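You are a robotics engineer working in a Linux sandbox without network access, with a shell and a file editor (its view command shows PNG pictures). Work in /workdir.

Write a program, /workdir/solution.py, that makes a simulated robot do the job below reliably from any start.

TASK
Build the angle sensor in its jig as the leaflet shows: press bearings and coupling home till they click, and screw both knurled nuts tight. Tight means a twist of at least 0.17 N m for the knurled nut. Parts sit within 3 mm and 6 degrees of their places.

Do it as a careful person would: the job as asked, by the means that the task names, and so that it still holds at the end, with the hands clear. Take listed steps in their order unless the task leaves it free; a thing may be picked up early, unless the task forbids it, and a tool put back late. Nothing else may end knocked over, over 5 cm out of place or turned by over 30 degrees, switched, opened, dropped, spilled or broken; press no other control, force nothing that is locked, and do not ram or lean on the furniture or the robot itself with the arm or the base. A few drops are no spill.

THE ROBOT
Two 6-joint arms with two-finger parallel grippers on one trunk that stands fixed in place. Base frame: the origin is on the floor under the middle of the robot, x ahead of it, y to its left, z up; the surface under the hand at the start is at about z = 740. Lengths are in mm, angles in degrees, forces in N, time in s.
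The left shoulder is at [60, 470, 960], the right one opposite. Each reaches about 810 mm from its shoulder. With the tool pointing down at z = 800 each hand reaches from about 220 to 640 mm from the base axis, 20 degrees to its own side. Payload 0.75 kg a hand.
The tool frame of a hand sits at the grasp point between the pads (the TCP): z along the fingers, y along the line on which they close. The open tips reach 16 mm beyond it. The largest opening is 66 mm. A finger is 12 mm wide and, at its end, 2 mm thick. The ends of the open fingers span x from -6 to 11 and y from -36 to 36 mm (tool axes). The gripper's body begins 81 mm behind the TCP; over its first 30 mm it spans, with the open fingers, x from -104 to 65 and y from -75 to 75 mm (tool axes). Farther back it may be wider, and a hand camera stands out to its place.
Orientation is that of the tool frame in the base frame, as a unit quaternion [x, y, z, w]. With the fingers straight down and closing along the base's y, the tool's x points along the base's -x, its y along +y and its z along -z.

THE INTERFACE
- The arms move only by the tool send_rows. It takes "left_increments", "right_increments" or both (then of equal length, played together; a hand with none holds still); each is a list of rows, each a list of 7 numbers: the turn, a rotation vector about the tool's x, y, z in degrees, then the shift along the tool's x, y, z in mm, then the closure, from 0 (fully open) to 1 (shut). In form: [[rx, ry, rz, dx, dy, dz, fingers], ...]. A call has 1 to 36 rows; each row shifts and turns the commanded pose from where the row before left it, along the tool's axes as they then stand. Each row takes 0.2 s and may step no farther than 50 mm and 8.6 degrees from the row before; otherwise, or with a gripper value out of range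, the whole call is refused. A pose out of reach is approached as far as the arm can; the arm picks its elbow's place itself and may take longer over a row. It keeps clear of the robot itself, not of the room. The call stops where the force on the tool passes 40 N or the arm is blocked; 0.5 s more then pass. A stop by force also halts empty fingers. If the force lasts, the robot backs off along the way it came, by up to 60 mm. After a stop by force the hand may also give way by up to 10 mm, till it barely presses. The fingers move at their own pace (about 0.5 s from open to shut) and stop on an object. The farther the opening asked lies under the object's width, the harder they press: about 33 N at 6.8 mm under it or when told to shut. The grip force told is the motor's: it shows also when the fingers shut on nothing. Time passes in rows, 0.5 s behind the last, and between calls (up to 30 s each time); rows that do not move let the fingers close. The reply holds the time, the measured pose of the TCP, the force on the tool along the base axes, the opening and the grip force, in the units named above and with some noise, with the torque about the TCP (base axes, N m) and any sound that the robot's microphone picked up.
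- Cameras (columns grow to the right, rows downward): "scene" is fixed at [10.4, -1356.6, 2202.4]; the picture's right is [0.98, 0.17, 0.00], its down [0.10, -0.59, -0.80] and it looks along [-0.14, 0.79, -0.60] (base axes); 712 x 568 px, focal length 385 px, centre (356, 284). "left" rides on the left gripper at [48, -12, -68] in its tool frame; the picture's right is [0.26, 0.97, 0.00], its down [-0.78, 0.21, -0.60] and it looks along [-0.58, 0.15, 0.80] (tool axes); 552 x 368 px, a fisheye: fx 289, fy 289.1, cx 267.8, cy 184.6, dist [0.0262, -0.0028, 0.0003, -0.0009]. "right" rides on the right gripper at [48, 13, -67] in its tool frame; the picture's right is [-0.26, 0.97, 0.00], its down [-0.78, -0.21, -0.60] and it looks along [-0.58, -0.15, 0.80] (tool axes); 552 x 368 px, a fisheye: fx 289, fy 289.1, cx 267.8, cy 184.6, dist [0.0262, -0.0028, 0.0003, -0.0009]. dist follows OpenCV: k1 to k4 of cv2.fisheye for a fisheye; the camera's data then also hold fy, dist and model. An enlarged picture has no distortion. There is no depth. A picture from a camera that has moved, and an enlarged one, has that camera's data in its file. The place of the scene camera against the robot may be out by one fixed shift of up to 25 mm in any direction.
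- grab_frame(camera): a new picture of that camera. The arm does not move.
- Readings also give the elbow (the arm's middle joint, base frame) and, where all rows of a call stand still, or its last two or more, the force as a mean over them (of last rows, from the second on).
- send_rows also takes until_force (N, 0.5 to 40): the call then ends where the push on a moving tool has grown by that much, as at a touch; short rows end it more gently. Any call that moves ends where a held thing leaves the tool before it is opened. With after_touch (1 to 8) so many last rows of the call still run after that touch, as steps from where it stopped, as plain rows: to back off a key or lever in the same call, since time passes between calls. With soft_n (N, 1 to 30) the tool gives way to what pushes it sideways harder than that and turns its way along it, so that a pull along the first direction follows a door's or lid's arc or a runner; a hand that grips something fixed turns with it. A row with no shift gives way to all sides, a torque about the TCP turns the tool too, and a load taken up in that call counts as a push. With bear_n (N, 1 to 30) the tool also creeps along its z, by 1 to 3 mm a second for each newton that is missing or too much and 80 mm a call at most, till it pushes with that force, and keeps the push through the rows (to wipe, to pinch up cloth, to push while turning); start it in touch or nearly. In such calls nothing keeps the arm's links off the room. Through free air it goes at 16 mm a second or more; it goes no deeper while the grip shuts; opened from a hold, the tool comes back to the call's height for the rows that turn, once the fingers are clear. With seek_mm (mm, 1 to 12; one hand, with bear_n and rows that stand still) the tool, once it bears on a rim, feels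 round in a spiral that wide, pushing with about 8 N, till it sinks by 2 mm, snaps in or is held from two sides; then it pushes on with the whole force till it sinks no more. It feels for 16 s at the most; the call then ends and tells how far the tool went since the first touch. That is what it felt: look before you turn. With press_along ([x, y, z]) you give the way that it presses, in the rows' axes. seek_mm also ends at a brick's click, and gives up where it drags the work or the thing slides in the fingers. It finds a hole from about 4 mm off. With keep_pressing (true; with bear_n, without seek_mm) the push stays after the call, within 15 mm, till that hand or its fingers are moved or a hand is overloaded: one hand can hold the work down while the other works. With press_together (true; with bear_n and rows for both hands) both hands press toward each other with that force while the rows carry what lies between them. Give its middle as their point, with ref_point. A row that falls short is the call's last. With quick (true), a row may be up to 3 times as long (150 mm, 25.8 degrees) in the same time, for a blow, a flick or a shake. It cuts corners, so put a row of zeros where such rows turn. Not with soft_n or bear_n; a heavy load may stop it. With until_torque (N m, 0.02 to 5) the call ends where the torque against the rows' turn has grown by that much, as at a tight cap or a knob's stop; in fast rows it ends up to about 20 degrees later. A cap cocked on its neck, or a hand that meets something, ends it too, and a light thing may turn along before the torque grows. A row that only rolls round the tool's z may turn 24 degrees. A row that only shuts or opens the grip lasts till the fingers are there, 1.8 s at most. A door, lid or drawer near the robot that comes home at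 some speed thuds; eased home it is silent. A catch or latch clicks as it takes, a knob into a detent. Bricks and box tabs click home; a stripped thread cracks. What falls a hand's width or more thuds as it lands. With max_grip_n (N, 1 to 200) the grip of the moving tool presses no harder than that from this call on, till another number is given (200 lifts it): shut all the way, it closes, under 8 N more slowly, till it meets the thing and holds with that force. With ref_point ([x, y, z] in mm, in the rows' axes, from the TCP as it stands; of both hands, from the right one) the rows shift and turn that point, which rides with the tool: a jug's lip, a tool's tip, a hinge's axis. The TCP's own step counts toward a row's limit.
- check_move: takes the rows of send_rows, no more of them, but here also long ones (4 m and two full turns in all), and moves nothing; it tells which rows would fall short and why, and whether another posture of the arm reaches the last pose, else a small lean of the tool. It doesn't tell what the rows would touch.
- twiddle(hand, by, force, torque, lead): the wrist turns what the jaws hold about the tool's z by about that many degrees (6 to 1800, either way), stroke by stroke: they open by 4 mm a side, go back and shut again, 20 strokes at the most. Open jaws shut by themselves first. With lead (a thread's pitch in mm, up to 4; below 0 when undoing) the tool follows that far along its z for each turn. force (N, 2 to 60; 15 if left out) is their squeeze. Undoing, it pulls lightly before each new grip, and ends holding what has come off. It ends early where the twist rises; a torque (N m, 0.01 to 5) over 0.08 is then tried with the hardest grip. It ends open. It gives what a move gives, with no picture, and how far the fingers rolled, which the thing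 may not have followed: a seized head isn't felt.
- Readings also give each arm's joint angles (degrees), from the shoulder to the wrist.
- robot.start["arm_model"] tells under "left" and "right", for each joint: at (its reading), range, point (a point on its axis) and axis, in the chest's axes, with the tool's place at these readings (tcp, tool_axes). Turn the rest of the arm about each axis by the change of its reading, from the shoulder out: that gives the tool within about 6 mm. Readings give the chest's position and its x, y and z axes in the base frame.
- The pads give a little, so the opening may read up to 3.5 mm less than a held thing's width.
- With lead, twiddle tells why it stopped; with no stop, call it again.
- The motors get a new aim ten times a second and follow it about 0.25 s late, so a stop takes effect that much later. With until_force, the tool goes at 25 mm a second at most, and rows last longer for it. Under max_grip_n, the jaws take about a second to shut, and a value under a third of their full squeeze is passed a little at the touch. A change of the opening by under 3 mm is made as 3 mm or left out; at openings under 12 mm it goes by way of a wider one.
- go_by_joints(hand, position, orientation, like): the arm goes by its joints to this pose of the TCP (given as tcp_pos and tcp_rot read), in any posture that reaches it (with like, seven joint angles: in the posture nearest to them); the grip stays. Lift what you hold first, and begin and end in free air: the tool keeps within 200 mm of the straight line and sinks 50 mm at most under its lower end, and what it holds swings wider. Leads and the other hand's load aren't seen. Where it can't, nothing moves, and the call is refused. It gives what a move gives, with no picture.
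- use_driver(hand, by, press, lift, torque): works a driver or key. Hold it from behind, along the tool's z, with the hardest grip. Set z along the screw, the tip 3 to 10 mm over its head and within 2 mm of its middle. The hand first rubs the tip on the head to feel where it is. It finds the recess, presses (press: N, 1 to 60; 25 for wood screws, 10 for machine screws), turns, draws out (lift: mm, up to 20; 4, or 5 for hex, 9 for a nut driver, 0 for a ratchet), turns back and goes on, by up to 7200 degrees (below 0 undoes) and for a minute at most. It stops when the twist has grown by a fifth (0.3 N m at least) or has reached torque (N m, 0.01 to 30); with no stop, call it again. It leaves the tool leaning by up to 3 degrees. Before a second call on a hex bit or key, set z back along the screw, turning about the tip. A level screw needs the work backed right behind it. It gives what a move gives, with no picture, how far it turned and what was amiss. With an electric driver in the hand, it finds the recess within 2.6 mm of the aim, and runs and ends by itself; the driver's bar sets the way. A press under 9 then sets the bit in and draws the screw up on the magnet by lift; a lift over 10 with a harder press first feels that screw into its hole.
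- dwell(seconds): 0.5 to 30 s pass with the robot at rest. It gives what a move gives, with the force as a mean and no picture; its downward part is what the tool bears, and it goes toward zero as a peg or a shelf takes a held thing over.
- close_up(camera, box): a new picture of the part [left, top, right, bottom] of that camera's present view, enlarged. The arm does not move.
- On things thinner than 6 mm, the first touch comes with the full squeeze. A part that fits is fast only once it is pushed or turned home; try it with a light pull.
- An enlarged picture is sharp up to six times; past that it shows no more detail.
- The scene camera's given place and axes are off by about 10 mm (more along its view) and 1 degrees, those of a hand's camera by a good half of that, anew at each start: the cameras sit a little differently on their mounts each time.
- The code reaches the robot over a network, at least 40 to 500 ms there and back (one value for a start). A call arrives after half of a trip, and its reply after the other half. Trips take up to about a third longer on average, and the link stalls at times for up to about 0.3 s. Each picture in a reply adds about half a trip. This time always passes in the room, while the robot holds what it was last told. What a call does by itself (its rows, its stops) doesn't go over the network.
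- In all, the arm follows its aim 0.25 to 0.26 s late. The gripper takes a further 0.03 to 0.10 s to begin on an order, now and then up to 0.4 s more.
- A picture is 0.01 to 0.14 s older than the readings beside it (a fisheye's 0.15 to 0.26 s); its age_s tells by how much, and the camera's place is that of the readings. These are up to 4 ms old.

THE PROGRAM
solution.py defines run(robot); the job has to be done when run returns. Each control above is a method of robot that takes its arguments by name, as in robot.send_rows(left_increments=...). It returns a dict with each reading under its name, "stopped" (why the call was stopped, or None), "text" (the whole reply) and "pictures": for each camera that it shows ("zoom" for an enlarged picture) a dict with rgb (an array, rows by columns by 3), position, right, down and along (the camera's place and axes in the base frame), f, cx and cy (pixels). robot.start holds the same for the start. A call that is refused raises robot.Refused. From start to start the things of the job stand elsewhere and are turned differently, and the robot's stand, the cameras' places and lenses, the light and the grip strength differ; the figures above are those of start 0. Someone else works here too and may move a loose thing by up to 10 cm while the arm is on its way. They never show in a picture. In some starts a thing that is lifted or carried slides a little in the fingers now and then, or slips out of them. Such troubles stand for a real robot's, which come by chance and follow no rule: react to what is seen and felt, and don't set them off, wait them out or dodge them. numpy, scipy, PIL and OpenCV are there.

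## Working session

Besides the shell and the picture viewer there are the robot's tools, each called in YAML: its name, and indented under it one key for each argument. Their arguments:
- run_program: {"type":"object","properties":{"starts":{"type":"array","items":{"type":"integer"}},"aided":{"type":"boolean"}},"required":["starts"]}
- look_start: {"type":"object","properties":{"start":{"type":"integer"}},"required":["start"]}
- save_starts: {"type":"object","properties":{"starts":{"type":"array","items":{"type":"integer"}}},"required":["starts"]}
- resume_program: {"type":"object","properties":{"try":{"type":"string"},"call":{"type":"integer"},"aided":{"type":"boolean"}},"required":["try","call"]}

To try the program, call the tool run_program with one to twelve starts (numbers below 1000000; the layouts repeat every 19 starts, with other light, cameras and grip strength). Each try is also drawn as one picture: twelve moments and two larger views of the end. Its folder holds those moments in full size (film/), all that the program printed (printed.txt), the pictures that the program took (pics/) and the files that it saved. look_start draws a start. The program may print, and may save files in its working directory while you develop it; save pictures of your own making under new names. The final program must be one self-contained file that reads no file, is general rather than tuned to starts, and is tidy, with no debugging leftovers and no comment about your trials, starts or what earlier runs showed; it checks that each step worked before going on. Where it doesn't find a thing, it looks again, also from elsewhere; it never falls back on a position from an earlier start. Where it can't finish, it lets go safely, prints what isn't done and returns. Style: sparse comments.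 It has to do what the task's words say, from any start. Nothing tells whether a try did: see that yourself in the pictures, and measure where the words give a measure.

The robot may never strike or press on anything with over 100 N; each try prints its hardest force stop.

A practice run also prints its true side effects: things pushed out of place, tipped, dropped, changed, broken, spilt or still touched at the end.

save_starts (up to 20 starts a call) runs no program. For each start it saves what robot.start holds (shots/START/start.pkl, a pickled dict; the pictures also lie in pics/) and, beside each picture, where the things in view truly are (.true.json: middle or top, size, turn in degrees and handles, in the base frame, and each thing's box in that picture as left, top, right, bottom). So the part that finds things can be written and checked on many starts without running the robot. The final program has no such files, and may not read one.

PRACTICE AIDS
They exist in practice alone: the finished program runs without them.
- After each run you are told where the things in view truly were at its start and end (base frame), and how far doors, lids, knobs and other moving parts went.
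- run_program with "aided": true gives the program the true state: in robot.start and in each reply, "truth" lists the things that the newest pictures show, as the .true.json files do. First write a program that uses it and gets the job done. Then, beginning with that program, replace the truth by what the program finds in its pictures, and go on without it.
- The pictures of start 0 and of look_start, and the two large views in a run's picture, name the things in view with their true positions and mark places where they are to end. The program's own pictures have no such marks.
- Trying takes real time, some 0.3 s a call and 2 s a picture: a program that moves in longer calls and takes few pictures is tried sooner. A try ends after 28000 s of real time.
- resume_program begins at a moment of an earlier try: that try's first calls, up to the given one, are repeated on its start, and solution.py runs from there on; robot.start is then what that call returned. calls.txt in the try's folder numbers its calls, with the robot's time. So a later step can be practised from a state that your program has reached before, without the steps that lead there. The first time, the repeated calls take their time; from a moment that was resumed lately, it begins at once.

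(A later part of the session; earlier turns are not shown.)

```bash
cd /workdir && cat vis.py parts.py
```

```text
import copy
from collections import namedtuple

import cv2
import numpy as np
from scipy.spatial import ConvexHull
from scipy.spatial.transform import Rotation as Rot

Match = namedtuple('Match', 'T share proof doubt')


def rot(v):
    return cv2.Rodrigues(np.asarray(v, float))[0]


def rotvec(R):
    return Rot.from_matrix(R).as_rotvec()


def pose(p=(0, 0, 0), R=None):
    T = np.eye(4)
    T[:3, 3] = p
    if R is not None:
        T[:3, :3] = R
    return T


def inv(T):
    return pose(-T[:3, :3].T @ T[:3, 3], T[:3, :3].T)


def apply(T, P):
    return np.asarray(P, float) @ T[:3, :3].T + T[:3, 3]


def yawed(p, yaw):
    return pose(p, rot([0, 0, np.radians(yaw)]))


def twist(x, centre=(0, 0, 0)):
    """Shift x[:3] (mm) and turn x[3:] (degrees) about a centre."""
    R = rot(np.radians(x[3:]))
    return pose(centre - R @ centre + x[:3], R)


def untwist(T, centre=(0, 0, 0)):
    return np.r_[apply(T, centre) - centre, np.degrees(rotvec(T[:3, :3]))]


class View:
    """One picture and its lens."""

    def __init__(self, pic):
        self.rgb = pic['rgb']
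        self.img = cv2.GaussianBlur(self.rgb.astype(np.float32), (0, 0), 0.7)
        self.h, self.w = self.rgb.shape[:2]
        self.f, self.c = pic['f'], np.array([pic['cx'], pic['cy']]) - 0.5
        self.dist = pic.get('dist') if pic.get('model') == 'fisheye' else None
        axes = np.array([pic['right'], pic['down'], pic['along']], float).T
        self.read = pose(pic['position'], Rot.from_matrix(axes).as_matrix())
        self.maps = None

    def halved(self):
        small = copy.copy(self)
        small.img = cv2.resize(self.img, (self.w // 2, self.h // 2), interpolation=cv2.INTER_AREA)
        small.h, small.w = small.img.shape[:2]
        small.f, small.c, small.maps = self.f / 2, (self.c - 0.5) / 2, None
        return small

    def bend(self, a):
        k, b = self.dist, a * a
        return a * (1 + b * (k[0] + b * (k[1] + b * (k[2] + b * k[3]))))

    def project(self, P):
        if self.dist is None:
            return self.c + self.f * P[..., :2] / np.maximum(P[..., 2:], 1e-3)
        r = np.maximum(np.hypot(P[..., 0], P[..., 1]), 1e-9)
        a = np.minimum(np.arctan2(r, P[..., 2]), 1.5)
        return self.c + (self.f * self.bend(a) / r)[..., None] * P[..., :2]

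    def rays(self, uv):
        d = (np.asarray(uv, float) - self.c) / self.f
        r = np.maximum(np.linalg.norm(d, axis=-1), 1e-9)
        a = np.arctan(r) if self.dist is None else r.copy()
        if self.dist is not None:
            for _ in range(6):
                a += r - self.bend(a)
        return np.concatenate([d * (np.sin(a) / r)[..., None], np.cos(a)[..., None]], -1)

    def inside(self, uv, margin=2):
        return ((uv >= margin) & (uv <= np.array([self.w, self.h]) - 1 - margin)).all(-1)

    def sample(self, uv):
        uv = np.asarray(uv, np.float32)
        flat = uv.reshape(len(uv), -1, 2)
        out = cv2.remap(self.img, flat, None, cv2.INTER_LINEAR, borderMode=cv2.BORDER_REPLICATE)
        return out.reshape(uv.shape[:-1] + (3,))


class Shape:
    """A rigid thing made of upright turned bodies and boxes, with the edges that a camera sees on it."""

    def __init__(self):
        self.points, self.tangents, self.steps = [], [], []
        self.flanks, self.cones, self.hulls = [], [], []

    def circle(self, r, z, at=(0, 0)):
        n = 24 if r < 7 else 48
        a = np.arange(n) * 2 * np.pi / n
        c, s = np.cos(a), np.sin(a)
        self.points.append(np.c_[at[0] + r * c, at[1] + r * s, np.full(n, z)])
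        self.tangents.append(np.c_[-s, c, 0 * a])
        self.steps.append(np.full(n, 2 * np.pi * r / n))
        return self

    def line(self, a, b, n=None):
        a, b = np.array(a, float), np.array(b, float)
        size = np.linalg.norm(b - a)
        n = n or max(3, int(size / 3))
        self.points.append(a + (np.arange(n)[:, None] + 0.5) / n * (b - a))
        self.tangents.append(np.tile((b - a) / size, (n, 1)))
        self.steps.append(np.full(n, size / n))
        return self

    def turned(self, profile, at=(0, 0), rims=None):
        for (r0, z0), (r1, z1) in zip(profile, profile[1:]):
            if z1 > z0:
                self.cones.append((*at, r0, z0, r1, z1))
                if z1 - z0 > 2.5 and abs(r1 - r0) < 0.2 * (z1 - z0):
                    self.flanks.append((*at, r0, z0, r1, z1))
        for i, (r, z) in enumerate(profile):
            if rims is None or i in rims:
                self.circle(r, z, at)
        return self

    def box(self, low, high, edges=True):
        (x0, y0, z0), (x1, y1, z1) = low, high
        self.hulls.append(np.c_[np.r_[np.eye(3), -np.eye(3)], np.r_[-np.array(high), low]])
        corners = [(x0, y0), (x1, y0), (x1, y1), (x0, y1)]
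        for a, b in zip(corners, corners[1:] + corners[:1]) if edges else ():
            self.line((*a, z1), (*b, z1)).line((*a, z0), (*b, z0))
        return self

    def solid(self, corners):
        self.hulls.append(np.unique(ConvexHull(corners).equations.round(6), axis=0))
        return self

    def edges(self, eye):
        """Points, tangents and spacings of all edges, with the outlines seen from eye."""
        P, D, S = list(self.points), list(self.tangents), list(self.steps)
        for x, y, r0, z0, r1, z1 in self.flanks:
            n = max(3, int((z1 - z0) / 1.5 + 0.3))
            t = (np.arange(n)[:, None] + 0.5) / n
            far = max(np.hypot(eye[0] - x, eye[1] - y), r0 + 1e-3)
            for side in (-1, 1):
                a = np.arctan2(eye[1] - y, eye[0] - x) + side * np.arccos(r0 / far)
                low, high = (np.array([x + r * np.cos(a), y + r * np.sin(a), z]) for r, z in ((r0, z0), (r1, z1)))
                P.append(low + t * (high - low))
                D.append(np.tile((high - low) / np.linalg.norm(high - low), (n, 1)))
                S.append(np.full(n, (z1 - z0) / n))
        return np.concatenate(P), np.concatenate(D), np.concatenate(S)

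    def distance(self, P):
        """Rough distance of points that come from above; whatever lies lower than all of them is left out."""
        floor, gaps = P[:, 2].min() + 0.5, [99.0]
        for H in self.hulls:
            H = H[H[:, 2] > -0.5]
            if -H[H[:, 2].argmax(), 3] > floor:
                gaps.append((P @ H[:, :3].T + H[:, 3]).max(1).min())
        for x, y, r0, _, r1, top in self.cones:
            if top > floor:
                gaps.append(np.maximum(np.hypot(P[:, 0] - x, P[:, 1] - y) - max(r0, r1), P[:, 2] - top).min())
        return min(gaps)

    def hides(self, eye, P, slack=-0.15):
        """Whether the shape, grown by slack, lies between eye and each point."""
        d = P - eye
        hit = np.zeros(len(P), bool)
        for H in self.hulls:
            k = d @ H[:, :3].T
            t = -(H[:, :3] @ eye + H[:, 3] - slack) / np.where(np.abs(k) < 1e-9, 1e-9, k)
            hit |= np.where(k < 0, t, 0).max(1).clip(0) < np.where(k >= 0, t, 1).min(1).clip(None, 1)
        if self.cones:
            x, y, r0, z0, r1, z1 = np.array(self.cones).T[:, :, None]
            dz = np.where(np.abs(d[:, 2]) < 1e-6, 1e-6, d[:, 2])
            ta, tb = (z0 - slack - eye[2]) / dz, (z1 + slack - eye[2]) / dz
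            t0, t1 = np.minimum(ta, tb).clip(0), np.maximum(ta, tb).clip(None, 1)
            ex, ey, slope = eye[0] - x, eye[1] - y, (r1 - r0) / (z1 - z0)
            re, rd = r0 + slack + slope * (eye[2] - z0), slope * dz
            a = d[:, 0] ** 2 + d[:, 1] ** 2 - rd ** 2
            b = ex * d[:, 0] + ey * d[:, 1] - re * rd
            c = ex ** 2 + ey ** 2 - re ** 2
            mid = np.clip(-b / np.maximum(a, 1e-9), t0, np.maximum(t0, t1))
            gap = np.min([a * t * t + 2 * b * t + c for t in (t0, t1, mid)], 0)
            hit |= ((t0 < t1) & (gap < 0)).any(0)
        return hit


def hidden(eye, P, things, slack):
    out = np.zeros(len(P), bool)
    for shape, T in things:
        B = inv(T)
        out |= shape.hides(apply(B, eye), apply(B, P), slack)
    return out


def seen_edges(view, things, blockers, spacing=3.0):
    """Visible edge points of things, in the camera's frame, with picture normals and weights."""
    eye, found = np.zeros(3), []
    for shape, T in things:
        P, D, S = shape.edges(inv(T)[:3, 3])
        found.append((apply(T, P), D @ T[:3, :3].T, S))
    P, D, S = map(np.concatenate, zip(*found))
    uv = view.project(P)
    index = np.flatnonzero(view.inside(uv, 4) & (P[:, 2] > 5))
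    index = index[~hidden(eye, P[index], things, -0.15)]
    index = index[~hidden(eye, P[index], blockers, 0.8)]
    P, uv = P[index], uv[index]
    along = (view.project(P + 0.01 * D[index]) - uv) * 100
    size = np.maximum(np.linalg.norm(along, axis=1), 1e-9)
    normal = np.c_[along[:, 1], -along[:, 0]] / size[:, None]
    length = size * S[index]
    weight = np.minimum(1, length / spacing)
    if len(things) == 1:
        # Edges that fall together in the picture count only once.
        off = uv - uv[:, None]
        across = (off * normal[:, None]).sum(-1) ** 2
        near = np.exp(-across / 8 - ((off ** 2).sum(-1) - across) / 50) * (normal @ normal.T) ** 4
        weight = weight / np.maximum(1, near @ length / 12.5)
    return P, uv, normal, weight, index


def edge_profiles(view, uv, normal, reach):
    """Contrast across each edge point at whole-pixel offsets from -reach to reach."""
    across = np.arange(-reach - 1, reach + 2)[None, :, None, None] * normal[:, None, None]
    along = np.array([-1.5, 0, 1.5])[None, None, :, None] * (normal[:, ::-1] * [-1, 1])[:, None, None]
    patch = view.sample(uv[:, None, None] + across + along)
    line = patch.mean(2)
    step = np.linalg.norm(line[:, 2:] - line[:, :-2], axis=-1)
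    skew = np.linalg.norm(patch[:, 1:-1, 2] - patch[:, 1:-1, 0], axis=-1) / 1.5
    return step, skew, line[:, 1:-1].mean(-1)


def edge_peaks(view, uv, normal, reach, count=4):
    """Offsets and strengths (0 to 1) of the clearest edges across each point."""
    g, skew, light = edge_profiles(view, uv, normal, reach + 1)
    a, b, c = g[:, :-2], g[:, 1:-1], g[:, 2:]
    clear = np.maximum(b - 1.5 * skew[:, 1:-1], 0) / (8 + 0.15 * light[:, 1:-1])
    strength = np.where((b > a) & (b >= c), clear ** 2 / (1 + clear ** 2), 0)
    offset = np.arange(-reach, reach + 1) + 0.5 * (a - c) / np.minimum(a - 2 * b + c, -1e-6)
    best = np.argsort(-strength, 1)[:, :count]
    return np.take_along_axis(offset, best, 1).clip(-99, 99), np.take_along_axis(strength, best, 1)


def soft_match(shift, offset, strength, sigma):
    """Residual and weight of each edge point, shared among the edges near it."""
    r = offset - shift[:, None]
    w = strength * np.exp(-0.5 * (r / sigma) ** 2)
    total = w.sum(1)
    return (w * r).sum(1) / np.maximum(total, 1e-9), total / (total + 0.15)


def fit(views, things, T, spread, centre=(0, 0, 0), blockers=(), reach=8, prior=None):
    """Refines T, the pose of things in the camera's frame, on the pictures' edges.

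    spread is the doubt of the prior pose in mm and degrees along the things' axes, about centre.
    Gives the pose, the share of edges that were found, the weight of that proof, and the doubt that is left."""
    prior = T if prior is None else prior
    spread = np.asarray(spread, float)
    W = np.diag(spread ** -2.0) if spread.ndim == 1 else np.linalg.inv(spread)
    centre = np.asarray(centre, float)
    found, total, H = 0, 0, W
    for span in [reach] + [r for r in (10, 5) if r < reach] + [3]:
        rows = []
        for view in views:
            P, uv, normal, weight, _ = seen_edges(view, [(s, T @ B) for s, B in things], blockers)
            if len(P):
                local = apply(inv(T), P)
                J = np.stack([((view.project(apply(T @ twist(x, centre), local)) - uv) * normal).sum(1) * 100
                              for x in np.eye(6) / 100], 1)
                rows.append((J, weight, *edge_peaks(view, uv, normal, span)))
        if not rows:
            break
        J, weight, offset, strength = map(np.concatenate, zip(*rows))
        x, x0 = np.zeros(6), untwist(inv(T) @ prior, centre)
        for sigma in np.geomspace(span / 2, max(0.7, span / 5), 8):
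            r, w = soft_match(J @ x, offset, strength, sigma)
            gain = w * weight / (6 * sigma ** 2)
            H = J.T @ (J * gain[:, None]) + W
            x += np.linalg.solve(H, J.T @ (gain * r) + W @ (x0 - x))
        T = T @ twist(x, centre)
        found, total = (w * weight).sum(), weight.sum()
    return Match(T, found / (total + 10), found - total / 4, np.linalg.inv(H))


def edge_maps(view):
    """How much each pixel looks like an edge, for eight directions."""
    gx, gy = (cv2.Sobel(view.img, -1, *d, scale=0.25) for d in ((1, 0), (0, 1)))
    floor = 8 + 0.15 * view.img.mean(2)
    maps = []
    for a in np.arange(8) * np.pi / 8:
        c, s = np.cos(a), np.sin(a)
        clear = np.linalg.norm(gx * c + gy * s, axis=2) - 1.5 * np.linalg.norm(gy * c - gx * s, axis=2)
        clear = (clear.clip(0) / floor).astype(np.float32) ** 2
        m = cv2.GaussianBlur(cv2.dilate(clear / (1 + clear), np.ones((3, 3))), (0, 0), 1.2)
        maps.append(np.pad(m - cv2.blur(m, (25, 25)), 1))
    return np.array(maps)


def outline(view, things, T, blockers, count):
    """A fair sample of the visible edge points, and the direction of each in the picture."""
    P, _, normal, weight, _ = seen_edges(view, [(s, T @ B) for s, B in things], blockers)
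    if len(P) < 10:
        return None, None
    pick = np.searchsorted(np.cumsum(weight), (np.arange(count) + 0.5) / count * weight.sum())
    return P[pick], np.round(np.arctan2(normal[pick, 1], normal[pick, 0]) / np.pi * 8).astype(int) % 8


def likeness(view, P, way):
    """How well each set of points lies on edges of the picture."""
    if view.maps is None:
        view.maps = edge_maps(view)
    at = np.rint(view.project(P)).astype(int) + 1
    return view.maps[way, at[..., 1].clip(0, view.h + 1), at[..., 0].clip(0, view.w + 1)].mean(1)


def search(view, things, T, turns, shifts, blockers=(), keep=3, count=300):
    """The likeliest of the poses that these turns and shifts, in the camera's frame, make of T."""
    P, way = outline(view, things, T, blockers, count)
    if P is None:
        return [T]
    score = [likeness(view, P @ turns[i:i + 1000].transpose(0, 2, 1) + shifts[i:i + 1000, None], way)
             for i in range(0, len(turns), 1000)]
    best, seen = [], []
    for i in np.argsort(-np.concatenate(score))[:300]:
        at = view.project(P @ turns[i].T + shifts[i])
        if all(np.linalg.norm(at - other, axis=1).mean() > 6 for other in seen):
            seen.append(at)
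            best.append(pose(shifts[i], turns[i]) @ T)
        if len(best) == keep:
            break
    return best


def lattice(*axes):
    return np.stack(np.meshgrid(*axes, indexing='ij'), -1).reshape(-1, len(axes))


def swing(view, things, T, blockers=(), reach=40, keep=3):
    """The likeliest poses that a turn of the camera by up to reach pixels would give."""
    grid = np.arange(-reach, reach + 1, 2.0) / view.f
    turns = Rot.from_rotvec(lattice(grid, grid, [0])).as_matrix()
    return search(view, things, T, turns, np.zeros((len(turns), 3)), blockers, keep)
# Heights are measured from a fixture's working face: the top of a tray or of the stator plate.
TABLE_Z, TRAY_Z, JIG_Z, PLATE_Z = 740.0, 746.0, 748.0, 760.0
HALF_SIZE = {'coil tray': (105, 110), 'kit tray': (115, 120), 'plate': (56, 78), 'jig': (78, 100)}
POLES = [(36 * np.cos(a), 36 * np.sin(a)) for a in np.radians(np.arange(0, 360, 60))]
STUDS = [(0.0, 64.0), (0.0, -64.0)]


def finger_shape(side):
    flip = np.array([1, side, 1])
    a, b = np.array([8.49, 0.11, 16]), np.array([-1.4, 0, 15.76])
    inner, outer, back = np.array([[17.32, 4.89, -30], [17.58, 22.1, -30], [-17.63, 4.45, -30]])
    apex, thick = np.array([2.2, 1.87, -1.7]), np.array([0, 1.51, 0])
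    s = Shape()
    for p, q, n in ((a, b, 14), (a, inner, 50), (a + thick, a + thick + 0.8 * (outer - a - thick), 40),
                    (b, back, 50), (apex, (-7.78, 4.59, -30), 25), (apex, (7.8, 4.68, -30), 25)):
        s.line(p * flip, q * flip, n)
    s.solid(np.array([a, b, a + thick, b + thick, inner, outer, back, back + [0, 17, 0]]) * flip)
    root = ((17.5, -36), (25, -41), (29.5, -47.6), (27, -54), (20, -58), (-27, -55), (-28, -47), (-21, -30), (16, -30))
    return s.solid(np.array([(x, y, z) for x, z in root for y in (6.5, 25)]) * flip)


FINGERS = {side: finger_shape(side) for side in (-1, 1)}


def fingers(gap):
    return [(shape, pose((0, side * gap / 2, 0))) for side, shape in FINGERS.items()]


def slab(a, b, low, chamfer):
    s = Shape().box((-a, -b, low), (a, b, -chamfer))
    s.box((chamfer - a, chamfer - b, -chamfer), (a - chamfer, b - chamfer, 0), edges=False)
    corners = [((a - chamfer) * i, (b - chamfer) * j, 0) for i, j in ((1, 1), (1, -1), (-1, -1), (-1, 1))]
    for p, q in zip(corners, corners[1:] + corners[:1]):
        s.line(p, q, 50)
    return s


def plate_shape():
    s = slab(*HALF_SIZE['plate'], -12, 1.5)
    for at in POLES:
        s.turned([(4.86, 0), (4.86, 27.7), (3.45, 30)], at)
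    for at in STUDS:
        s.turned([(2.8, 0), (2.8, 57.8), (2, 59.3)], at, rims=(0, 2))
    return s.turned([(18.95, 0), (18.95, 4)]).circle(16.14, 4)


def jig_shape():
    s = Shape().box((-78, -100, -20), (78, 100, -12), False)
    for x, y in lattice((-49, 49), (-71, 71)):
        s.box((x - 16, y - 16, -12), (x + 16, y + 16, -3), False)
    return s


def kit_tray_shape():
    s = slab(*HALF_SIZE['kit tray'], -6, 1).turned([(13, 0), (13, 10)], (5, 70), rims=(0,))
    for y in (-85, -30):
        s.turned([(2, 0), (2, 10)], (5, y), rims=())
    return s


def bridge_shape():
    s = Shape().box((-19.8, -78, 0), (19.8, 78, 8)).turned([(19, 8), (19, 12)]).circle(16.1, 12).circle(6.5, 8)
    for at in STUDS:
        s.circle(3.75, 8, at)
    return s


SHAPES = {
    'coil': Shape().turned([(12.95, 0), (12.95, 4), (12.5, 4), (12.5, 22), (12.95, 22), (12.95, 26)],
                           rims=(0, 1, 4, 5)).circle(5.33, 26).circle(5.33, 0),
    'bearing': Shape().turned([(15, 0.65), (15, 8.35), (14.3, 9)]).circle(11.87, 9).circle(7.85, 9).circle(5.04, 9),
    'nut': Shape().turned([(6, 0), (6, 4), (12.6, 4), (12.6, 14)], rims=(0, 1, 2, 3)).circle(3.2, 14).circle(3.2, 0),
    'collar': Shape().turned([(9, 0), (9, 10)]).circle(6.05, 10).circle(6.05, 0),
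    'pillar': Shape().turned([(8, 0), (8, 42)]).circle(4.5, 42).circle(3.4, 40.8).circle(4.5, 0),
    'coupling': Shape().turned([(12, 0), (12, 19), (11, 20), (5, 20), (5, 25), (4, 26)]),
    'rotor': Shape().turned([(4.85, 0), (4.85, 10), (20.55, 10), (20.55, 28), (19.55, 29), (4.85, 29), (4.85, 68.5),
                             (3.8, 70)], rims=(2, 3, 4, 5, 6, 7)),
    'bridge': bridge_shape(),
    'plate': plate_shape(),
    'coil tray': slab(*HALF_SIZE['coil tray'], -6, 1),
    'kit tray': kit_tray_shape(),
    'jig': jig_shape(),
    'bench and trunk': Shape().box((-2000, -2000, -50), (2000, 2000, 0), False).box((-300, -600, 0), (170, 600, 200), False),
}
TRAYS = {
    'coil tray': [('coil', (x, y, 0)) for x in (-58, 4) for y in (-68, 0, 68)]
    + [('bearing', (68, y, 0)) for y in (-40, 40)],
    'kit tray': [('nut', (-65, -88, 0)), ('nut', (-65, -32, 0)), ('collar', (-65, 20, 0)), ('coupling', (-65, 78, 0)),
                 ('pillar', (5, -85, 0)), ('pillar', (5, -30, 0)), ('rotor', (5, 70, 3)), ('bridge', (75, 0, 0))],
}
```

```bash
cd /workdir && cat arm.py dev.py x.py e.py es.py ed.py off.py ev7.py; cat /tmp/a1 | tail -40
```

```text
class Trouble(Exception):
    """A step did not work and can be tried again."""


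class Lost(Exception):
    """The job cannot go on."""


def tool_pose(p, heading, tilt):
    """The tool leaning by tilt from straight down, its fingers pointing toward heading."""
    return pose(p, rot([0, 0, np.radians(heading)]) @ np.diag([-1.0, 1, -1]) @ rot([0, -np.radians(tilt), 0]))


def between(A, B, step=30.0, turn=6.0):
    """Evenly spaced poses on the straight way from A (left out) to B."""
    shift, spin = B[:3, 3] - A[:3, 3], rotvec(B[:3, :3] @ A[:3, :3].T)
    n = max(1, int(np.ceil(max(np.linalg.norm(shift) / step, np.degrees(np.linalg.norm(spin)) / turn))))
    return [pose(A[:3, 3] + shift * t, rot(spin * t) @ A[:3, :3]) for t in np.arange(1, n + 1) / n]


class Chain:
    """Kinematics of one arm in the base frame."""
    USED = [0, 1, 3, 4, 5, 6]
    STIFFNESS = np.array([155, 300, 300, 40, 155, 40]) * 1000.0

    def __init__(self, start, side):
        model = start['arm_model'][side]
        chest = pose(start['chest position'], Rot.from_matrix(np.array(start['chest axes']).T).as_matrix())
        self.rest, self.range = np.radians(model['at'])[self.USED], np.radians(model['range'])[self.USED]
        self.points = apply(chest, model['point'])[self.USED]
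        axes = (np.array(model['axis']) @ chest[:3, :3].T)[self.USED]
        self.axes = axes / np.linalg.norm(axes, axis=1)[:, None]
        self.tip = chest @ pose(model['tcp'], Rot.from_matrix(np.array(model['tool_axes']).T).as_matrix())

    def links(self, q):
        """Tool pose, Jacobian and joint places."""
        T, P, A = np.eye(4), np.zeros((6, 3)), np.zeros((6, 3))
        for i, (p, a, d) in enumerate(zip(self.points, self.axes, q - self.rest)):
            P[i], A[i], R = apply(T, p), T[:3, :3] @ a, rot(a * d)
            T = T @ pose(p - R @ p, R)
        T = T @ self.tip
        return T, np.vstack([np.cross(A, T[:3, 3] - P).T, A.T]), P

    def fk(self, q):
        return self.links(q)[0]

    def ik(self, T, q):
        q, scale = np.array(q, float), np.array([1, 1, 1, 200, 200, 200])
        for _ in range(40):
            F, J, _ = self.links(q)
            miss = scale * np.r_[T[:3, 3] - F[:3, 3], rotvec(T[:3, :3] @ F[:3, :3].T)]
            if np.abs(miss).max() < 1e-3:
                break
            J = J * scale[:, None]
            step = np.linalg.solve(J.T @ J + np.eye(6), J.T @ miss)
            q += step * min(1, 0.4 / np.abs(step).max())
        return q

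    def play(self, q):
        """How far each joint's aim has to lie off the joint before it moves down or up."""
        T, _, P = self.links(q)
        elbow, wrist, tip = (np.hypot(*(p - P[1])[:2]) / 1000 for p in (P[2], P[4], T[:3, 3]))
        upper, fore, hand = elbow + wrist + tip / 2, wrist + tip / 2 - 1.5 * elbow, tip - wrist
        low = [-0.17, -0.723 - 2.027 * upper, -0.213 - 1.091 * fore, -0.205, -0.224 - 1.432 * hand, -0.018]
        high = [0.148, 0.212 - 0.582 * upper, 0.842 - 1.706 * fore, 0.053, 0.13 - 1.432 * hand, 0.225]
        return np.radians(low), np.radians(high)


class Arm:
    """One soft arm: keeps track of its aim and leads its joints through their friction."""

    def __init__(self, robot, side):
        self.robot, self.side, self.chain = robot, side, Chain(robot.start, side)
        self.closure, self.aim, self.bias, self.clicked = 0.0, None, np.zeros(6), False
        self.read(robot.start)

    def read(self, reply):
        self.reply, side = reply, self.side
        self.tcp = pose(reply[side + '_tcp_pos'], Rot.from_quat(reply[side + '_tcp_rot']).as_matrix())
        self.q = self.chain.ik(self.tcp, np.radians(reply[side + '_joint angles'])[Chain.USED])
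        self.gap = reply[side + '_grip_width']
        self.force = np.array(reply.get(side + '_mean force', reply[side + '_contact_force']))
        self.torque = np.array(reply[side + '_torque'])
        self.clicked |= 'snap' in reply['text']

    def jump(self, T):
        """Goes to a pose through free air, which also makes the aim known."""
        self.read(self.robot.go_by_joints(hand=self.side, position=T[:3, 3].tolist(),
                                          orientation=Rot.from_matrix(T[:3, :3]).as_quat().tolist()))
        self.aim, self.bias = self.chain.ik(T, self.q), np.zeros(6)

    def send(self, aims, closures=None):
        rows, T = [], self.chain.fk(self.aim)
        for aim, closure in zip(aims, closures or [self.closure] * len(aims)):
            for U in between(T, self.chain.fk(aim), 48, 8.4):
                D, T = inv(T) @ U, U
                rows.append(np.r_[np.degrees(rotvec(D[:3, :3])), D[:3, 3], closure].round(6).tolist())
            self.aim, self.closure = aim, closure
        for i in range(0, len(rows), 36):
            self.play_rows(rows[i:i + 36])

    def play_rows(self, rows):
        self.read(self.robot.send_rows(**{self.side + '_increments': rows}))
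        if self.reply['stopped'] or 'out of reach' in self.reply['text']:
            self.aim = None
            raise Trouble(self.reply['stopped'] or 'the arm fell short')

    def regain(self):
        """After a stop: rises straight into free air and makes the aim known again."""
        self.read(self.robot.dwell(seconds=1))
        still, rise = ([0, 0, 0, *(self.tcp[2, :3] * z).tolist(), self.closure] for z in (0, 7))
        self.read(self.robot.send_rows(**{self.side + '_increments': [still] * 4 + [rise] * 9}))
        self.jump(pose((0, 0, 25) + 0.03 * (self.chain.points[1] - self.tcp[:3, 3])) @ self.tcp)

    def follow(self, path, learn=0.5, closures=None):
        """Moves through these joint angles."""
        aims, lean = [], np.zeros(6)
        for last, q in zip([self.q] + path, path):
            low, high = self.chain.play(q)
            lean = np.clip(lean + (q - last) / np.radians(0.04), -1, 1)
            lead = self.bias + (high + low) / 2 + lean * (high - low) / 2
            aims += [q + lead] if aims else [last + lead, q + lead]
        self.send(aims + aims[-1:], closures and closures[:1] + closures + closures[-1:])
        self.bias += learn * (path[-1] - self.q).clip(-0.01, 0.01)

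    def bearing_down(self, q, force, point):
        """The aim under which a point of the tool pushes straight down.

        Only the shoulder leads. The other joints just bear their load, so that they don't jerk when it gives."""
        T, J, _ = self.chain.links(q)
        push = np.array([0, 0, -force])
        bend = J.T @ np.r_[push, np.cross(T[:3, :3] @ point, push)] / Chain.STIFFNESS
        low, high = self.chain.play(q)
        lean = np.clip(bend / 0.004, -1, 1) * [0, 1, -1, -1, -1, -1]
        return q + self.bias + (high + low) / 2 + lean * (high - low) / 2 + bend

    def relax(self):
        """The aim under which no joint pulls either way."""
        return self.q + self.bias + np.mean(self.chain.play(self.q), 0)
import sys, pickle, time, traceback
np.set_printoptions(precision=2, suppress=True, linewidth=190)
class Logged:
    def __init__(s, robot):
        s.r = robot; s.start = robot.start; s.Refused = robot.Refused; s.log = [('start', {}, s.slim(robot.start), {})]; s.base = 0
    def slim(s, r):
        r = dict(r)
        if 'pictures' in r: r['pictures'] = {k: {a: b for a, b in p.items() if a != 'rgb'} for k, p in r['pictures'].items()}
        return r
    def note(s, things=None, T=None, blockers=(), **kw):
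        d = s.log[-1][3]; d.update(kw)
        if things is not None:
            names = {id(v): k for k, v in {**SHAPES, **FINGERS}.items()}
            d.setdefault('draw', []).append(([(names.get(id(a)), T @ B) for a, B in things], [(names.get(id(a)), B) for a, B in blockers]))
    def __getattr__(s, name):
        f = getattr(s.r, name)
        def call(**kw):
            t = time.time(); r = f(**kw); s.log.append((name, kw, s.slim(r), {'real': time.time() - t})); return r
        return call
def logged(main):
    def run(robot):
        out = sys.stdout; sys.stdout = open('out.txt', 'w', buffering=1); R = Logged(robot); t = time.time()
        try: main(R)
        except BaseException: traceback.print_exc(file=sys.stdout); print('EXC', traceback.format_exc()[-600:], file=out)
        finally:
            pickle.dump(R.log, open('log.pkl', 'wb')); sys.stdout = out; print('calls', len(R.log) - 1, 'real %.0f' % (time.time() - t), 'cpu %.0f' % time.process_time())
    return run
def _named(robot):
    d = {'robot': robot, **{'s:' + k: v for k, v in SHAPES.items()}, **{'f:%d' % k: v for k, v in FINGERS.items()}}
    d.update({'c:' + k: v for k, v in globals().items() if isinstance(v, type) and getattr(v, '__module__', None) == Shape.__module__})
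    return d
def keep(robot, obj, name):
    ids = {id(v): k for k, v in _named(robot).items()}
    class P(pickle.Pickler):
        def persistent_id(s, o): return ids.get(id(o))
    n = robot.base + len(robot.log) - 1
    with open('ck_%s.pkl' % name, 'wb') as f: P(f).dump((n, obj))
    print('CHECKPOINT', name, 'call', n)
def restore(robot, run, name):
    d = _named(robot)
    class U(pickle.Unpickler):
        def persistent_load(s, k): return d[k]
    robot.base, obj = U(open('/workdir/runs/%s/ck_%s.pkl' % (run, name), 'rb')).load()
    return obj
def show(h, what, T=None):
    print(' ', what, 't', h.reply['clock'], 'miss', untwist(h.tool @ inv(T), apply(T, CORNER)) if T is not None else '', 'F', h.force, 'gap', h.gap, h.reply[h.side + '_gripper_force'], h.reply['stopped'] or '', [l for l in h.reply['text'].split('\n') if 'hear' in l])
def tell(j, h):
    robot = j.robot; r = robot.dwell(seconds=0.5); h.read(r)
    odd = [p for p in j.parts if p.state in ('held', 'missing') or p.state == 'loose' and p.doubt == FALLEN]
    print('TROUBLE', [(p.kind, p.state) for p in odd], h.reply['clock'], h.tool[:3, 3], h.gap, [(t['name'], t['centre'], t['tilt'], t['yaw']) for t in r.get('truth', []) if any(p.kind in t['name'] for p in odd)])
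    keep(robot, j, 't%d' % (robot.base + len(robot.log) - 1))
def go(robot, j, first=0, last=99):
    for i, (name, action, *args) in list(enumerate(j.steps()))[first:last]:
        action(*args); keep(robot, j, 's%d' % (i + 1))
    j.park(j.busy); print('ALL DONE', j.busy.reply['clock'])
def truth(h, name):
    c=[x for x in h.reply.get('truth',[]) if name in x['name']]
    return c and ((np.array(c[0]['centre'])-(540,0,773)).tolist(), c[0]['tilt'])
@logged
def run(robot):
    j = Job(robot)
    j.begin()
    print([p.colour for p in j.parts]); keep(robot, j, 's0')
    go(robot, j)
RATE = 0.3
_transport = Job.transport
def transport(self, hand, part, goal):
    first = not getattr(part, 'tried', False); part.tried = True
    if not first or RNG.random() > RATE * (2 if part.kind in ('rotor', 'nut', 'coupling', 'pillar', 'collar', 'bridge') else 0.7):
        return _transport(self, hand, part, goal)
    def follow(path, learn=0.5, closures=None):
        k = int(RNG.integers(2, max(3, len(path) * 0.8))); path = path[:k + 3]
        print('SABOTAGE', part.kind, k, hand.tool_at(path[k])[:3, 3])
        Hand.follow(hand, path, 0, [hand.closure] * k + [hand.closure_for(part.width + 12)] * (len(path) - k))
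    hand.follow = follow
    try: _transport(self, hand, part, goal)
    finally: del hand.follow
    hand.grip(-9)
    raise Trouble('sabotage')
Job.transport = transport
@logged
def run(robot):
    global RNG
    RNG = np.random.default_rng(int(abs(robot.start['left_tcp_pos'][0] * 1000 + robot.start['right_tcp_pos'][1] * 77)))
    j = Job(robot)
    j.begin()
    print([p.colour for p in j.parts]); keep(robot, j, 's0')
    go(robot, j)
def sub(f, old, new):
    s=open(f).read(); assert s.count(old)==1,(f,old,s.count(old)); open(f,'w').write(s.replace(old,new))
def block(f, a, b, new):
    s=open(f).read(); i=s.index(a); k=s.index(b,i) if b else len(s); open(f,'w').write(s[:i]+new+s[k:])
import sys,pickle,glob,os
src=''.join(open(f).read() for f in 'vis.py parts.py arm.py hand.py plan.py dev.py x.py task.py'.split())
exec(src)
import dbg
class R:
    base=0; log=[0]
    def note(s,**k): pass
def loadj(run,name): return restore(R(),run,name)
def loadlog(run): return pickle.load(open(glob.glob('runs/%s*'%run)[0]+'/log.pkl','rb'))
def pics(run):
    d=glob.glob('runs/%s'%run)[0]; L=loadlog(run); out={}
    files=sorted((f for f in glob.glob(d+'/pics/*.png') if '/000_' not in f),key=lambda f:int(f.split('/')[-1].split('_')[0]))
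    for i,(n,kw,r,c) in enumerate(L):
        if 'left_tcp_pos' in r: last=r
        if n in('grab_frame','close_up'): out[i]=(files[len(out)],kw['camera'],last,r,c)
    return out
def viewof(entry,j):
    f,side,last,r,c=entry; h=getattr(j,side); h.read(last)
    p=dict(r['pictures'][side if side in r['pictures'] else 'zoom']); p['rgb']=cv2.imread(f)[...,::-1].copy(); v=View(p); v.q=h.q
    return h,v
exec(open('ev3.py').read().split("if __name__")[0])
import io,contextlib,re
SHAPES['bench']=SHAPES['bench and trunk']
def upgrade(j,run):
    P=pics(run)
    for h in j.left,j.right:
        if not hasattr(h,'first_views'):
            h.shunned=[]; h.first_views=[viewof(e,j)[1] for e in [e for e in P.values() if e[1]==h.side][:4]]
    for p in j.parts:
        p.reversed=up(p.height)@tipped(180)
        if p.doubt!=TIDY: p.doubt=FALLEN
    return P
def episodes(run):
    txt=open('runs/%s/out.txt'%run).read()
    for m in re.finditer(r"CHECKPOINT (t\d+) call \d+\n((?:(?!plan |CHECKPOINT|== ).*\n)*)",txt):
        calls=[int(l.split()[-1]) for l in m.group(2).split('\n') if l.startswith('found')]
        if calls: yield m.group(1),calls
if __name__=='__main__':
  for run in sys.argv[1:]:
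    for ck,calls in episodes(run):
        j=loadj(run,ck); P=upgrade(j,run); part=[p for p in j.parts if p.state=='missing'][0]; L=loadlog(run); line=[]
        for c in calls[:5]:
            h,v=viewof(P[c],j); out=io.StringIO(); t0=time.time()
            with contextlib.redirect_stdout(out):
                for fr in h.places: j.sight(h,v,fr,part)
                s,T=j.spot(h,v,part,[j.where(h,part)])
            tr=[t for t in P[c][3].get('truth',[]) if part.kind in t['name'].split()[-1]]
            known=[apply(j.where(h,p),(0,0,p.height/2)) for p in j.parts if p is not part and p.kind==part.kind and p.frame in h.places]
            tr=[t for t in tr if all(np.linalg.norm(k-t['centre'])>20 for k in known)]
            res='-'
            if T is not None:
                m=apply(T,(0,0,part.height/2)); tilt=np.degrees(np.arccos(T[2,2])); hit=[t for t in tr if np.linalg.norm(m-t['centre'])<24]
                dt=hit and min(abs(tilt-hit[0]['tilt']),abs(180-tilt-hit[0]['tilt']) if part.kind in TWO_WAY else 999)
                res=('ok' if dt<10 else 'TILT%d/%d'%(tilt,hit[0]['tilt'])) if hit else 'FALSE%s'%m.round().astype(int)
            line.append('%d:%.2f %s%s'%(c,s,res,'' if tr else '(unseen)'))
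            open('/tmp/ev7_%s.txt'%run,'a').write('%s %d %s\n%s'%(ck,c,[(t['centre'],t['tilt']) for t in tr],out.getvalue()))
            if s>0.56 and res=='ok': break
        print(run[-2:],ck,part.kind,' | '.join(line),'t%.0f'%(time.time()-t0),flush=True)
18 t242 rotor 245:0.23 FALSE[ 391 -288  765] | 248:0.55 ok | 251:0.52 ok | 254:0.56 ok t64
19 t272 rotor 275:0.36 FALSE[478 -92 777] | 278:0.58 ok t84
19 t325 collar 328:0.00 -(unseen) | 331:0.65 FALSE[ 539 -154  744](unseen) t5
19 t369 pillar 372:0.59 ok t5
19 t397 pillar 400:0.64 ok t6
19 t414 pillar 417:0.60 ok t4
19 t533 nut 536:0.00 - | 539:0.59 ok t8
19 t670 nut 673:0.66 ok t9
19 t803 coupling 806:0.33 FALSE[ 535 -232  762] | 809:0.23 FALSE[760  11 752] | 812:0.00 - | 815:0.20 FALSE[757  13 752] | 818:0.00 - t2
19 t834 coupling 837:0.64 ok t13
20 t178 coil 181:0.69 ok t9
20 t259 rotor 262:0.47 FALSE[ 458 -146  760] | 265:0.50 ok | 268:0.31 FALSE[712 -62 761] | 271:0.30 FALSE[ 485 -250  765] | 274:0.31 FALSE[ 694 -166  759] t57
20 t373 pillar 376:0.40 ok | 379:0.35 FALSE[ 402 -402  753] | 382:0.63 ok t6
20 t529 nut 532:0.00 -(unseen) | 535:0.00 -(unseen) | 538:0.00 -(unseen) | 541:0.00 -(unseen) | 544:0.58 FALSE[ 329 -174  745](unseen) t12
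20 t568 nut 571:0.57 ok t12
21 t253 rotor 256:0.31 FALSE[ 575 -353  763] | 259:0.35 FALSE[519 -69 774] | 262:0.00 - | 265:0.33 FALSE[743  10 761] | 268:0.39 FALSE[472 -80 781] t63
21 t388 collar 391:0.61 ok t5
21 t434 pillar 437:0.49 ok | 440:0.56 ok t6
21 t485 pillar 488:0.63 ok t6
21 t528 bridge 531:0.00 - | 534:0.00 - | 537:0.00 - | 540:0.61 ok t49
22 t89 coil 92:0.37 ok t8
22 t282 rotor 285:0.31 FALSE[ 412 -251  778] t77
22 t356 pillar 359:0.54 ok | 362:0.55 ok t7
22 t830 coupling 833:0.63 ok t16
```

```bash
cd /workdir && for s in 26 28; do echo "=== $s"; grep -n 'MOUNT pillar' runs/043_start$s/out.txt; done; awk '/MOUNT pillar/{c++} c>=1' runs/043_start28/out.txt | cut -c1-200 | head -90
```

```text
=== 26
536:== MOUNT pillar None 611.6 369
833:== MOUNT pillar None 964.3 619
=== 28
465:== MOUNT pillar None 526.0 323
520:== MOUNT pillar None 594.7 371
== MOUNT pillar None 526.0 323
plan pillar 6.86 [ 631.52 -375.15  747.67] [ 0.41  0.58 -0.71]
plan pillar 6.85 [ 622.06 -320.97  747.41] [ 0.61 -0.36 -0.7 ]
  sight kit tray share 0.63 odd 1.5 [-0.4   0.21  0.13  0.11  0.03  0.19] [0.15 0.17 0.13 0.08 0.08 0.09]
  see share 0.57 [-0.08 -0.12 -0.   -0.   -0.    0.01] [0.26 0.24 0.19 0.1  0.1  2.  ]
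  sight kit tray share 0.65 odd 0.9 [-0.06  0.07 -0.19  0.02 -0.01  0.07] [0.13 0.12 0.11 0.08 0.07 0.08]
  see share 0.65 [ 0.15  0.29 -0.07  0.01 -0.    0.01] [0.37 0.31 0.17 0.1  0.1  2.  ]
  down t 538.9 miss [ 0.99 -0.42  0.72 -0.12 -0.13  0.18] F [-3.8  0.   2.4] gap 30.6 0.1  []
  shut t 540.4 miss [ 0.87  0.1   1.24 -0.08 -0.17  0.46] F [-1.23  0.06 -0.18] gap 15.0 33.2  []
  load share 0.61 [-0.28  0.67  1.12  1.25  0.33 -0.  ] [0.45 0.36 0.2  0.56 0.63 2.  ]
  seat merit 3.86
  load share 0.69 [-0.22 -0.34  0.1  -0.32 -0.31  0.  ] [0.41 0.33 0.19 0.52 0.59 2.  ]
  sight plate share 0.40 odd 0.1 [ 0.06  0.08 -0.1  -0.   -0.03  0.03] [0.38 0.25 0.32 0.16 0.15 0.2 ]
  load share 0.68 [ 0.02 -0.03 -0.01 -0.07 -0.05 -0.  ] [0.41 0.33 0.2  0.52 0.6  2.  ]
  sight plate share 0.40 odd 0.1 [ 0.18 -0.51 -0.02 -0.03  0.    0.21] [0.41 0.24 0.36 0.17 0.16 0.37]
  load share 0.68 [ 0.04  0.01 -0.03 -0.03  0.07 -0.  ] [0.41 0.33 0.2  0.52 0.59 2.  ]
  sight plate share 0.42 odd 0.1 [ 0.2  -0.49 -0.03 -0.03 -0.01  0.09] [0.41 0.23 0.35 0.16 0.15 0.33]
  load share 0.62 [-0.01 -0.01 -0.01  0.04  0.06 -0.  ] [0.47 0.39 0.23 0.6  0.68 2.  ]
  sight plate share 0.50 odd 2.4 [-0.01  0.37  0.2  -0.02 -0.01 -0.13] [0.27 0.13 0.25 0.12 0.13 0.19]
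  hover [-0.29 -0.22 63.72] 561.2
  lower to 55.3 extra 0.0 [ 2.58  0.21 59.64] F [-1.1 -0.6  2.8]
  lower to 55.3 extra 2.0 [ 3.24  1.93 59.2 ] F [2.9 2.  8.8]
  lower to 55.3 extra 4.0 [ 3.6   2.44 59.23] F [5.1 3.8 8.8]
  load share 0.65 [-0.06 -0.48  0.19 -0.52 -0.23  0.  ] [0.43 0.35 0.21 0.55 0.62 2.  ]
  sight plate share 0.52 odd 0.7 [-0.07  0.3   0.03  0.02  0.01  0.03] [0.25 0.14 0.22 0.11 0.11 0.19]
  hover [ 0.22 -0.43 63.36] 569.9
  lower to 55.3 extra 0.0 [ 0.77  0.47 58.5 ] F [-2.  -1.4  3.7]
  lower to 55.3 extra 2.0 [ 2.44  2.15 58.06] F [1.2 2.5 8.3]
  lower to 55.3 extra 4.0 [-0.16 -0.05 54.55] F [ 3.8  3.7 -1.1]
  lower to 0.0 extra 0.0 [ 3.31  7.67 31.26] F [-19.3 -19.9  19.6]
  load share 0.62 [-1.71 -1.76  1.14 -1.31  1.32  0.01] [0.43 0.35 0.18 0.58 0.67 2.  ]
  sight plate share 0.63 odd 5.2 [-0.55 -0.29  0.23 -0.13  0.08  0.2 ] [0.18 0.08 0.12 0.09 0.1  0.15]
  hover [ 0.13 -0.13 35.99] 583.6
  lower to 27.3 extra 0.0 [ 0.78  0.37 29.54] F [1.3 1.6 1.9]
  lower to 27.3 extra 2.0 [-0.27 -0.63 26.03] F [-0.8 -1.4  1. ]
  lower to 0.0 extra 0.0 [ 0.01 -0.66  0.5 ] F [-3.3 -5.   1.9]
  sight plate share 0.61 odd 0.2 [ 0.11  0.04  0.02 -0.03  0.01  0.11] [0.2  0.11 0.15 0.09 0.1  0.17]
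  see share 0.55 [ 0.1  -0.14 -0.09  0.26  0.27  0.  ] [0.9  0.89 0.87 1.28 1.49 2.  ]
  see share 0.14 [-0.12 -0.15 -0.55  1.26 -0.53 -0.01] [0.92 0.9  1.17 1.53 1.63 2.  ]
  see share 0.20 [-0.    0.12  0.47  0.54  1.36  0.  ] [0.87 0.83 1.14 1.38 1.68 2.  ]
  see share 0.13 [ 0.01 -0.04  0.06  0.66  0.66  0.  ] [0.87 0.83 1.2  1.49 1.7  2.  ]
  see share 0.10 [-0.01 -0.41 -1.02  1.97 -2.22 -0.03] [0.88 0.81 1.2  1.49 1.64 2.  ]
  see share 0.08 [ 0.21 -0.09  0.61  0.09  1.1   0.  ] [0.85 0.8  1.05 1.75 1.83 2.  ]
  see share 0.07 [ 0.11 -0.27 -0.14  0.6   0.19 -0.  ] [0.84 0.76 1.1  1.81 1.89 2.  ]
  see share 0.06 [ 0.21 -0.32 -0.06  0.45  0.34 -0.  ] [0.82 0.69 1.03 2.   2.21 2.  ]
  see share 0.06 [ 0.24 -0.3   0.08  0.42  0.49  0.  ] [0.8  0.65 1.16 2.   2.18 2.  ]
  see share 0.04 [ 0.21 -0.34  0.02  0.37  0.24  0.  ] [0.79 0.65 1.22 2.37 2.68 2.  ]
  see share 0.09 [ 0.42 -0.22  1.39 -0.4   0.31  0.  ] [0.71 0.5  0.51 2.14 2.29 2.  ]
  see share 0.11 [-0.11 -0.77 -1.18 -0.3   0.42  0.  ] [0.66 0.47 0.55 1.61 2.19 2.  ]
  see share 0.06 [ 0.3  -0.37 -0.3   0.21 -0.93  0.  ] [0.63 0.53 0.64 1.37 1.49 2.  ]
  see share 0.04 [ 0.07  0.78  1.37 -1.71 -1.01 -0.01] [0.8  0.64 0.67 1.74 2.18 2.  ]
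  see share 0.19 [ 0.12  0.1   0.99 -0.57  6.42  0.05] [0.91 0.8  0.21 1.06 0.99 2.  ]
  see share 0.29 [-0.22  0.45  1.14 -1.07 -2.8  -0.01] [0.69 0.68 0.19 0.91 0.78 2.  ]
INSPECT pillar 0.63 [ 0.1  -0.14 -0.09  0.26  0.27  0.  ] [([540.0, 63.0, 781.0], 0)]
CHECKPOINT s10 call 371
== MOUNT pillar None 594.7 371
plan pillar 12.55 [ 622.19 -321.14  747.53] [ 0.32  0.38 -0.87]
  sight kit tray share 0.70 odd 2.3 [-0.29  0.31 -0.05  0.11 -0.06  0.17] [0.13 0.15 0.12 0.08 0.08 0.08]
  see share 0.52 [ 0.08 -0.1  -0.03 -0.01 -0.    0.  ] [0.22 0.19 0.2  0.1  0.1  2.  ]
  sight kit tray share 0.67 odd 1.2 [ 0.02 -0.07  0.27 -0.03 -0.01  0.01] [0.12 0.13 0.09 0.08 0.07 0.08]
  see share 0.57 [ 0.2   0.13 -0.05 -0.   -0.01  0.01] [0.26 0.19 0.19 0.1  0.1  2.  ]
  down t 606.3 miss [ 0.37 -0.08  0.55 -0.21 -0.16  0.54] F [0.9 0.1 1.6] gap 30.8 0.0  []
  shut t 607.7 miss [-0.23 -0.61  0.35 -0.31  0.07  0.52] F [-1.4   0.31  0.26] gap 14.7 33.4  []
  load share 0.53 [ 2.04  1.81 -4.71 -2.78  4.16 -0.05] [0.57 0.39 0.38 0.62 0.7  3.  ]
  seat merit 8.91
  load share 0.53 [-0.18 -0.1  -0.08 -0.33  0.39  0.01] [0.62 0.47 0.33 0.63 0.69 1.97]
  sight plate share 0.59 odd 0.8 [-0.36 -0.05 -0.22 -0.04  0.1   0.09] [0.1  0.25 0.22 0.12 0.11 0.11]
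  load share 0.51 [-0.06  0.19 -0.06  0.37  0.27 -0.02] [0.62 0.47 0.33 0.63 0.7  1.97]
  sight plate share 0.60 odd 2.1 [ 0.37 -0.16 -0.03 -0.02 -0.05  0.01] [0.09 0.2  0.17 0.11 0.1  0.09]
  hover [-0.41 -0.25 64.36] 621.2
  lower to 55.3 extra 0.0 [ 0.25 -1.04 54.34] F [-0.8 -1.2  4.3]
  lower to 0.0 extra 0.0 [ 2.49  6.54 10.89] F [5.1 6.6 4.5]
  load share 0.58 [-3.26 -3.46  1.88 -3.67  3.32 -0.05] [0.59 0.45 0.25 0.59 0.69 1.97]
  sight plate share 0.57 odd 18.7 [-1.08 -0.36  0.81  0.16 -0.11 -0.06] [0.08 0.16 0.13 0.1  0.09 0.1 ]
  hover [ 0.61  2.29 18.38] 636.7
  lower to 6.9 extra 0.0 [ 0.83  3.43 17.78] F [ 4.4 11.   3.8]
  load share 0.54 [-1.62 -1.43  0.65 -1.24  1.14 -0.01] [0.59 0.43 0.26 0.6  0.72 1.98]
  sight plate share 0.37 odd 22.5 [-0.36  0.72  0.92  0.21  0.1  -0.38] [0.1  0.18 0.16 0.11 0.1  0.13]
  load share 0.70 [-0.94 -0.59  1.72  1.99 -2.97  0.01] [0.5  0.35 0.23 0.5  0.63 1.99]
  sight plate share 0.35 odd 9.6 [-0.05  1.12  0.71  0.16  0.08 -0.87] [0.11 0.21 0.18 0.11 0.11 0.16]
  load share 0.70 [-0.18 -0.08  0.27  0.36 -0.5   0.  ] [0.45 0.3  0.26 0.45 0.58 2.  ]
  sight plate share 0.32 odd 2.2 [-0.52  2.94  0.24  0.11  0.    0.56] [0.11 0.24 0.19 0.12 0.11 0.16]
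Once more, since the plate does not look as it should
TROUBLE [('pillar', 'held')] 645.1 [531.39 -71.25 829.25] 14.0 [('white pillar', [538.0, -67.0, 803.0], 3, -43.0)]
CHECKPOINT t410 call 410
  seat merit 8.86
  load share 0.66 [ 2.28  1.06 -0.22  1.42 -3.32 -0.  ] [0.46 0.31 0.31 0.45 0.56 2.  ]
  sight plate share 0.11 odd 33.8 [-9.03 17.99  0.49  0.09 -0.03 -0.09] [0.24 0.48 0.31 0.13 0.13 0.27]
  load share 0.65 [ 0.07  0.07 -0.05  0.04  0.04 -0.  ] [0.46 0.31 0.31 0.45 0.56 2.  ]
  sight plate share 0.08 odd 27.0 [11.34 17.04  0.3   0.03 -0.07  1.88] [0.56 0.44 0.33 0.14 0.14 0.47]
```

```bash
cd /workdir && ls runs | tail -60 | tr '\n' ' '; echo; for r in runs/04[0-3]_start*; do echo -n "$r: "; grep -c 'lower to' $r/out.txt | tr '\n' ' '; grep 'lower to' $r/out.txt | grep -vc 'extra 0.0'; done; nproc; free -g
```

```text
011_start0 012_start16 013_start5 014_start16 015_start1 016_start2 016_start3 016_start4 017_start1 018_start1 019_start1 020_start1 021_start1 022_start1 023_start1 024_start1 025_start1 026_start1 027_start1 028_start1 029_start1 030_start1 031_start1 032_start1 033_start1 034_start1 035_start1 036_start1 037_start2 037_start3 037_start4 037_start5 038_start10 038_start11 038_start12 038_start13 038_start14 038_start15 038_start16 038_start17 038_start6 038_start7 038_start8 038_start9 039_start8 040_start17 041_start17 042_start8 043_start18 043_start19 043_start20 043_start21 043_start22 043_start23 043_start24 043_start25 043_start26 043_start27 043_start28 043_start29 
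runs/040_start17: 2 1
runs/041_start17: 3 2
runs/042_start8: 4 3
runs/043_start18: 15 2
runs/043_start19: 43 15
runs/043_start20: 36 6
runs/043_start21: 24 3
runs/043_start22: 47 16
runs/043_start23: 55 22
runs/043_start24: 0 0
runs/043_start25: 8 1
runs/043_start26: 67 19
runs/043_start27: 27 8
runs/043_start28: 36 11
runs/043_start29: 41 9
2
               total        used        free      shared  buff/cache   available
Mem:               3           0           3           0           0           3
Swap:              0           0           0
```

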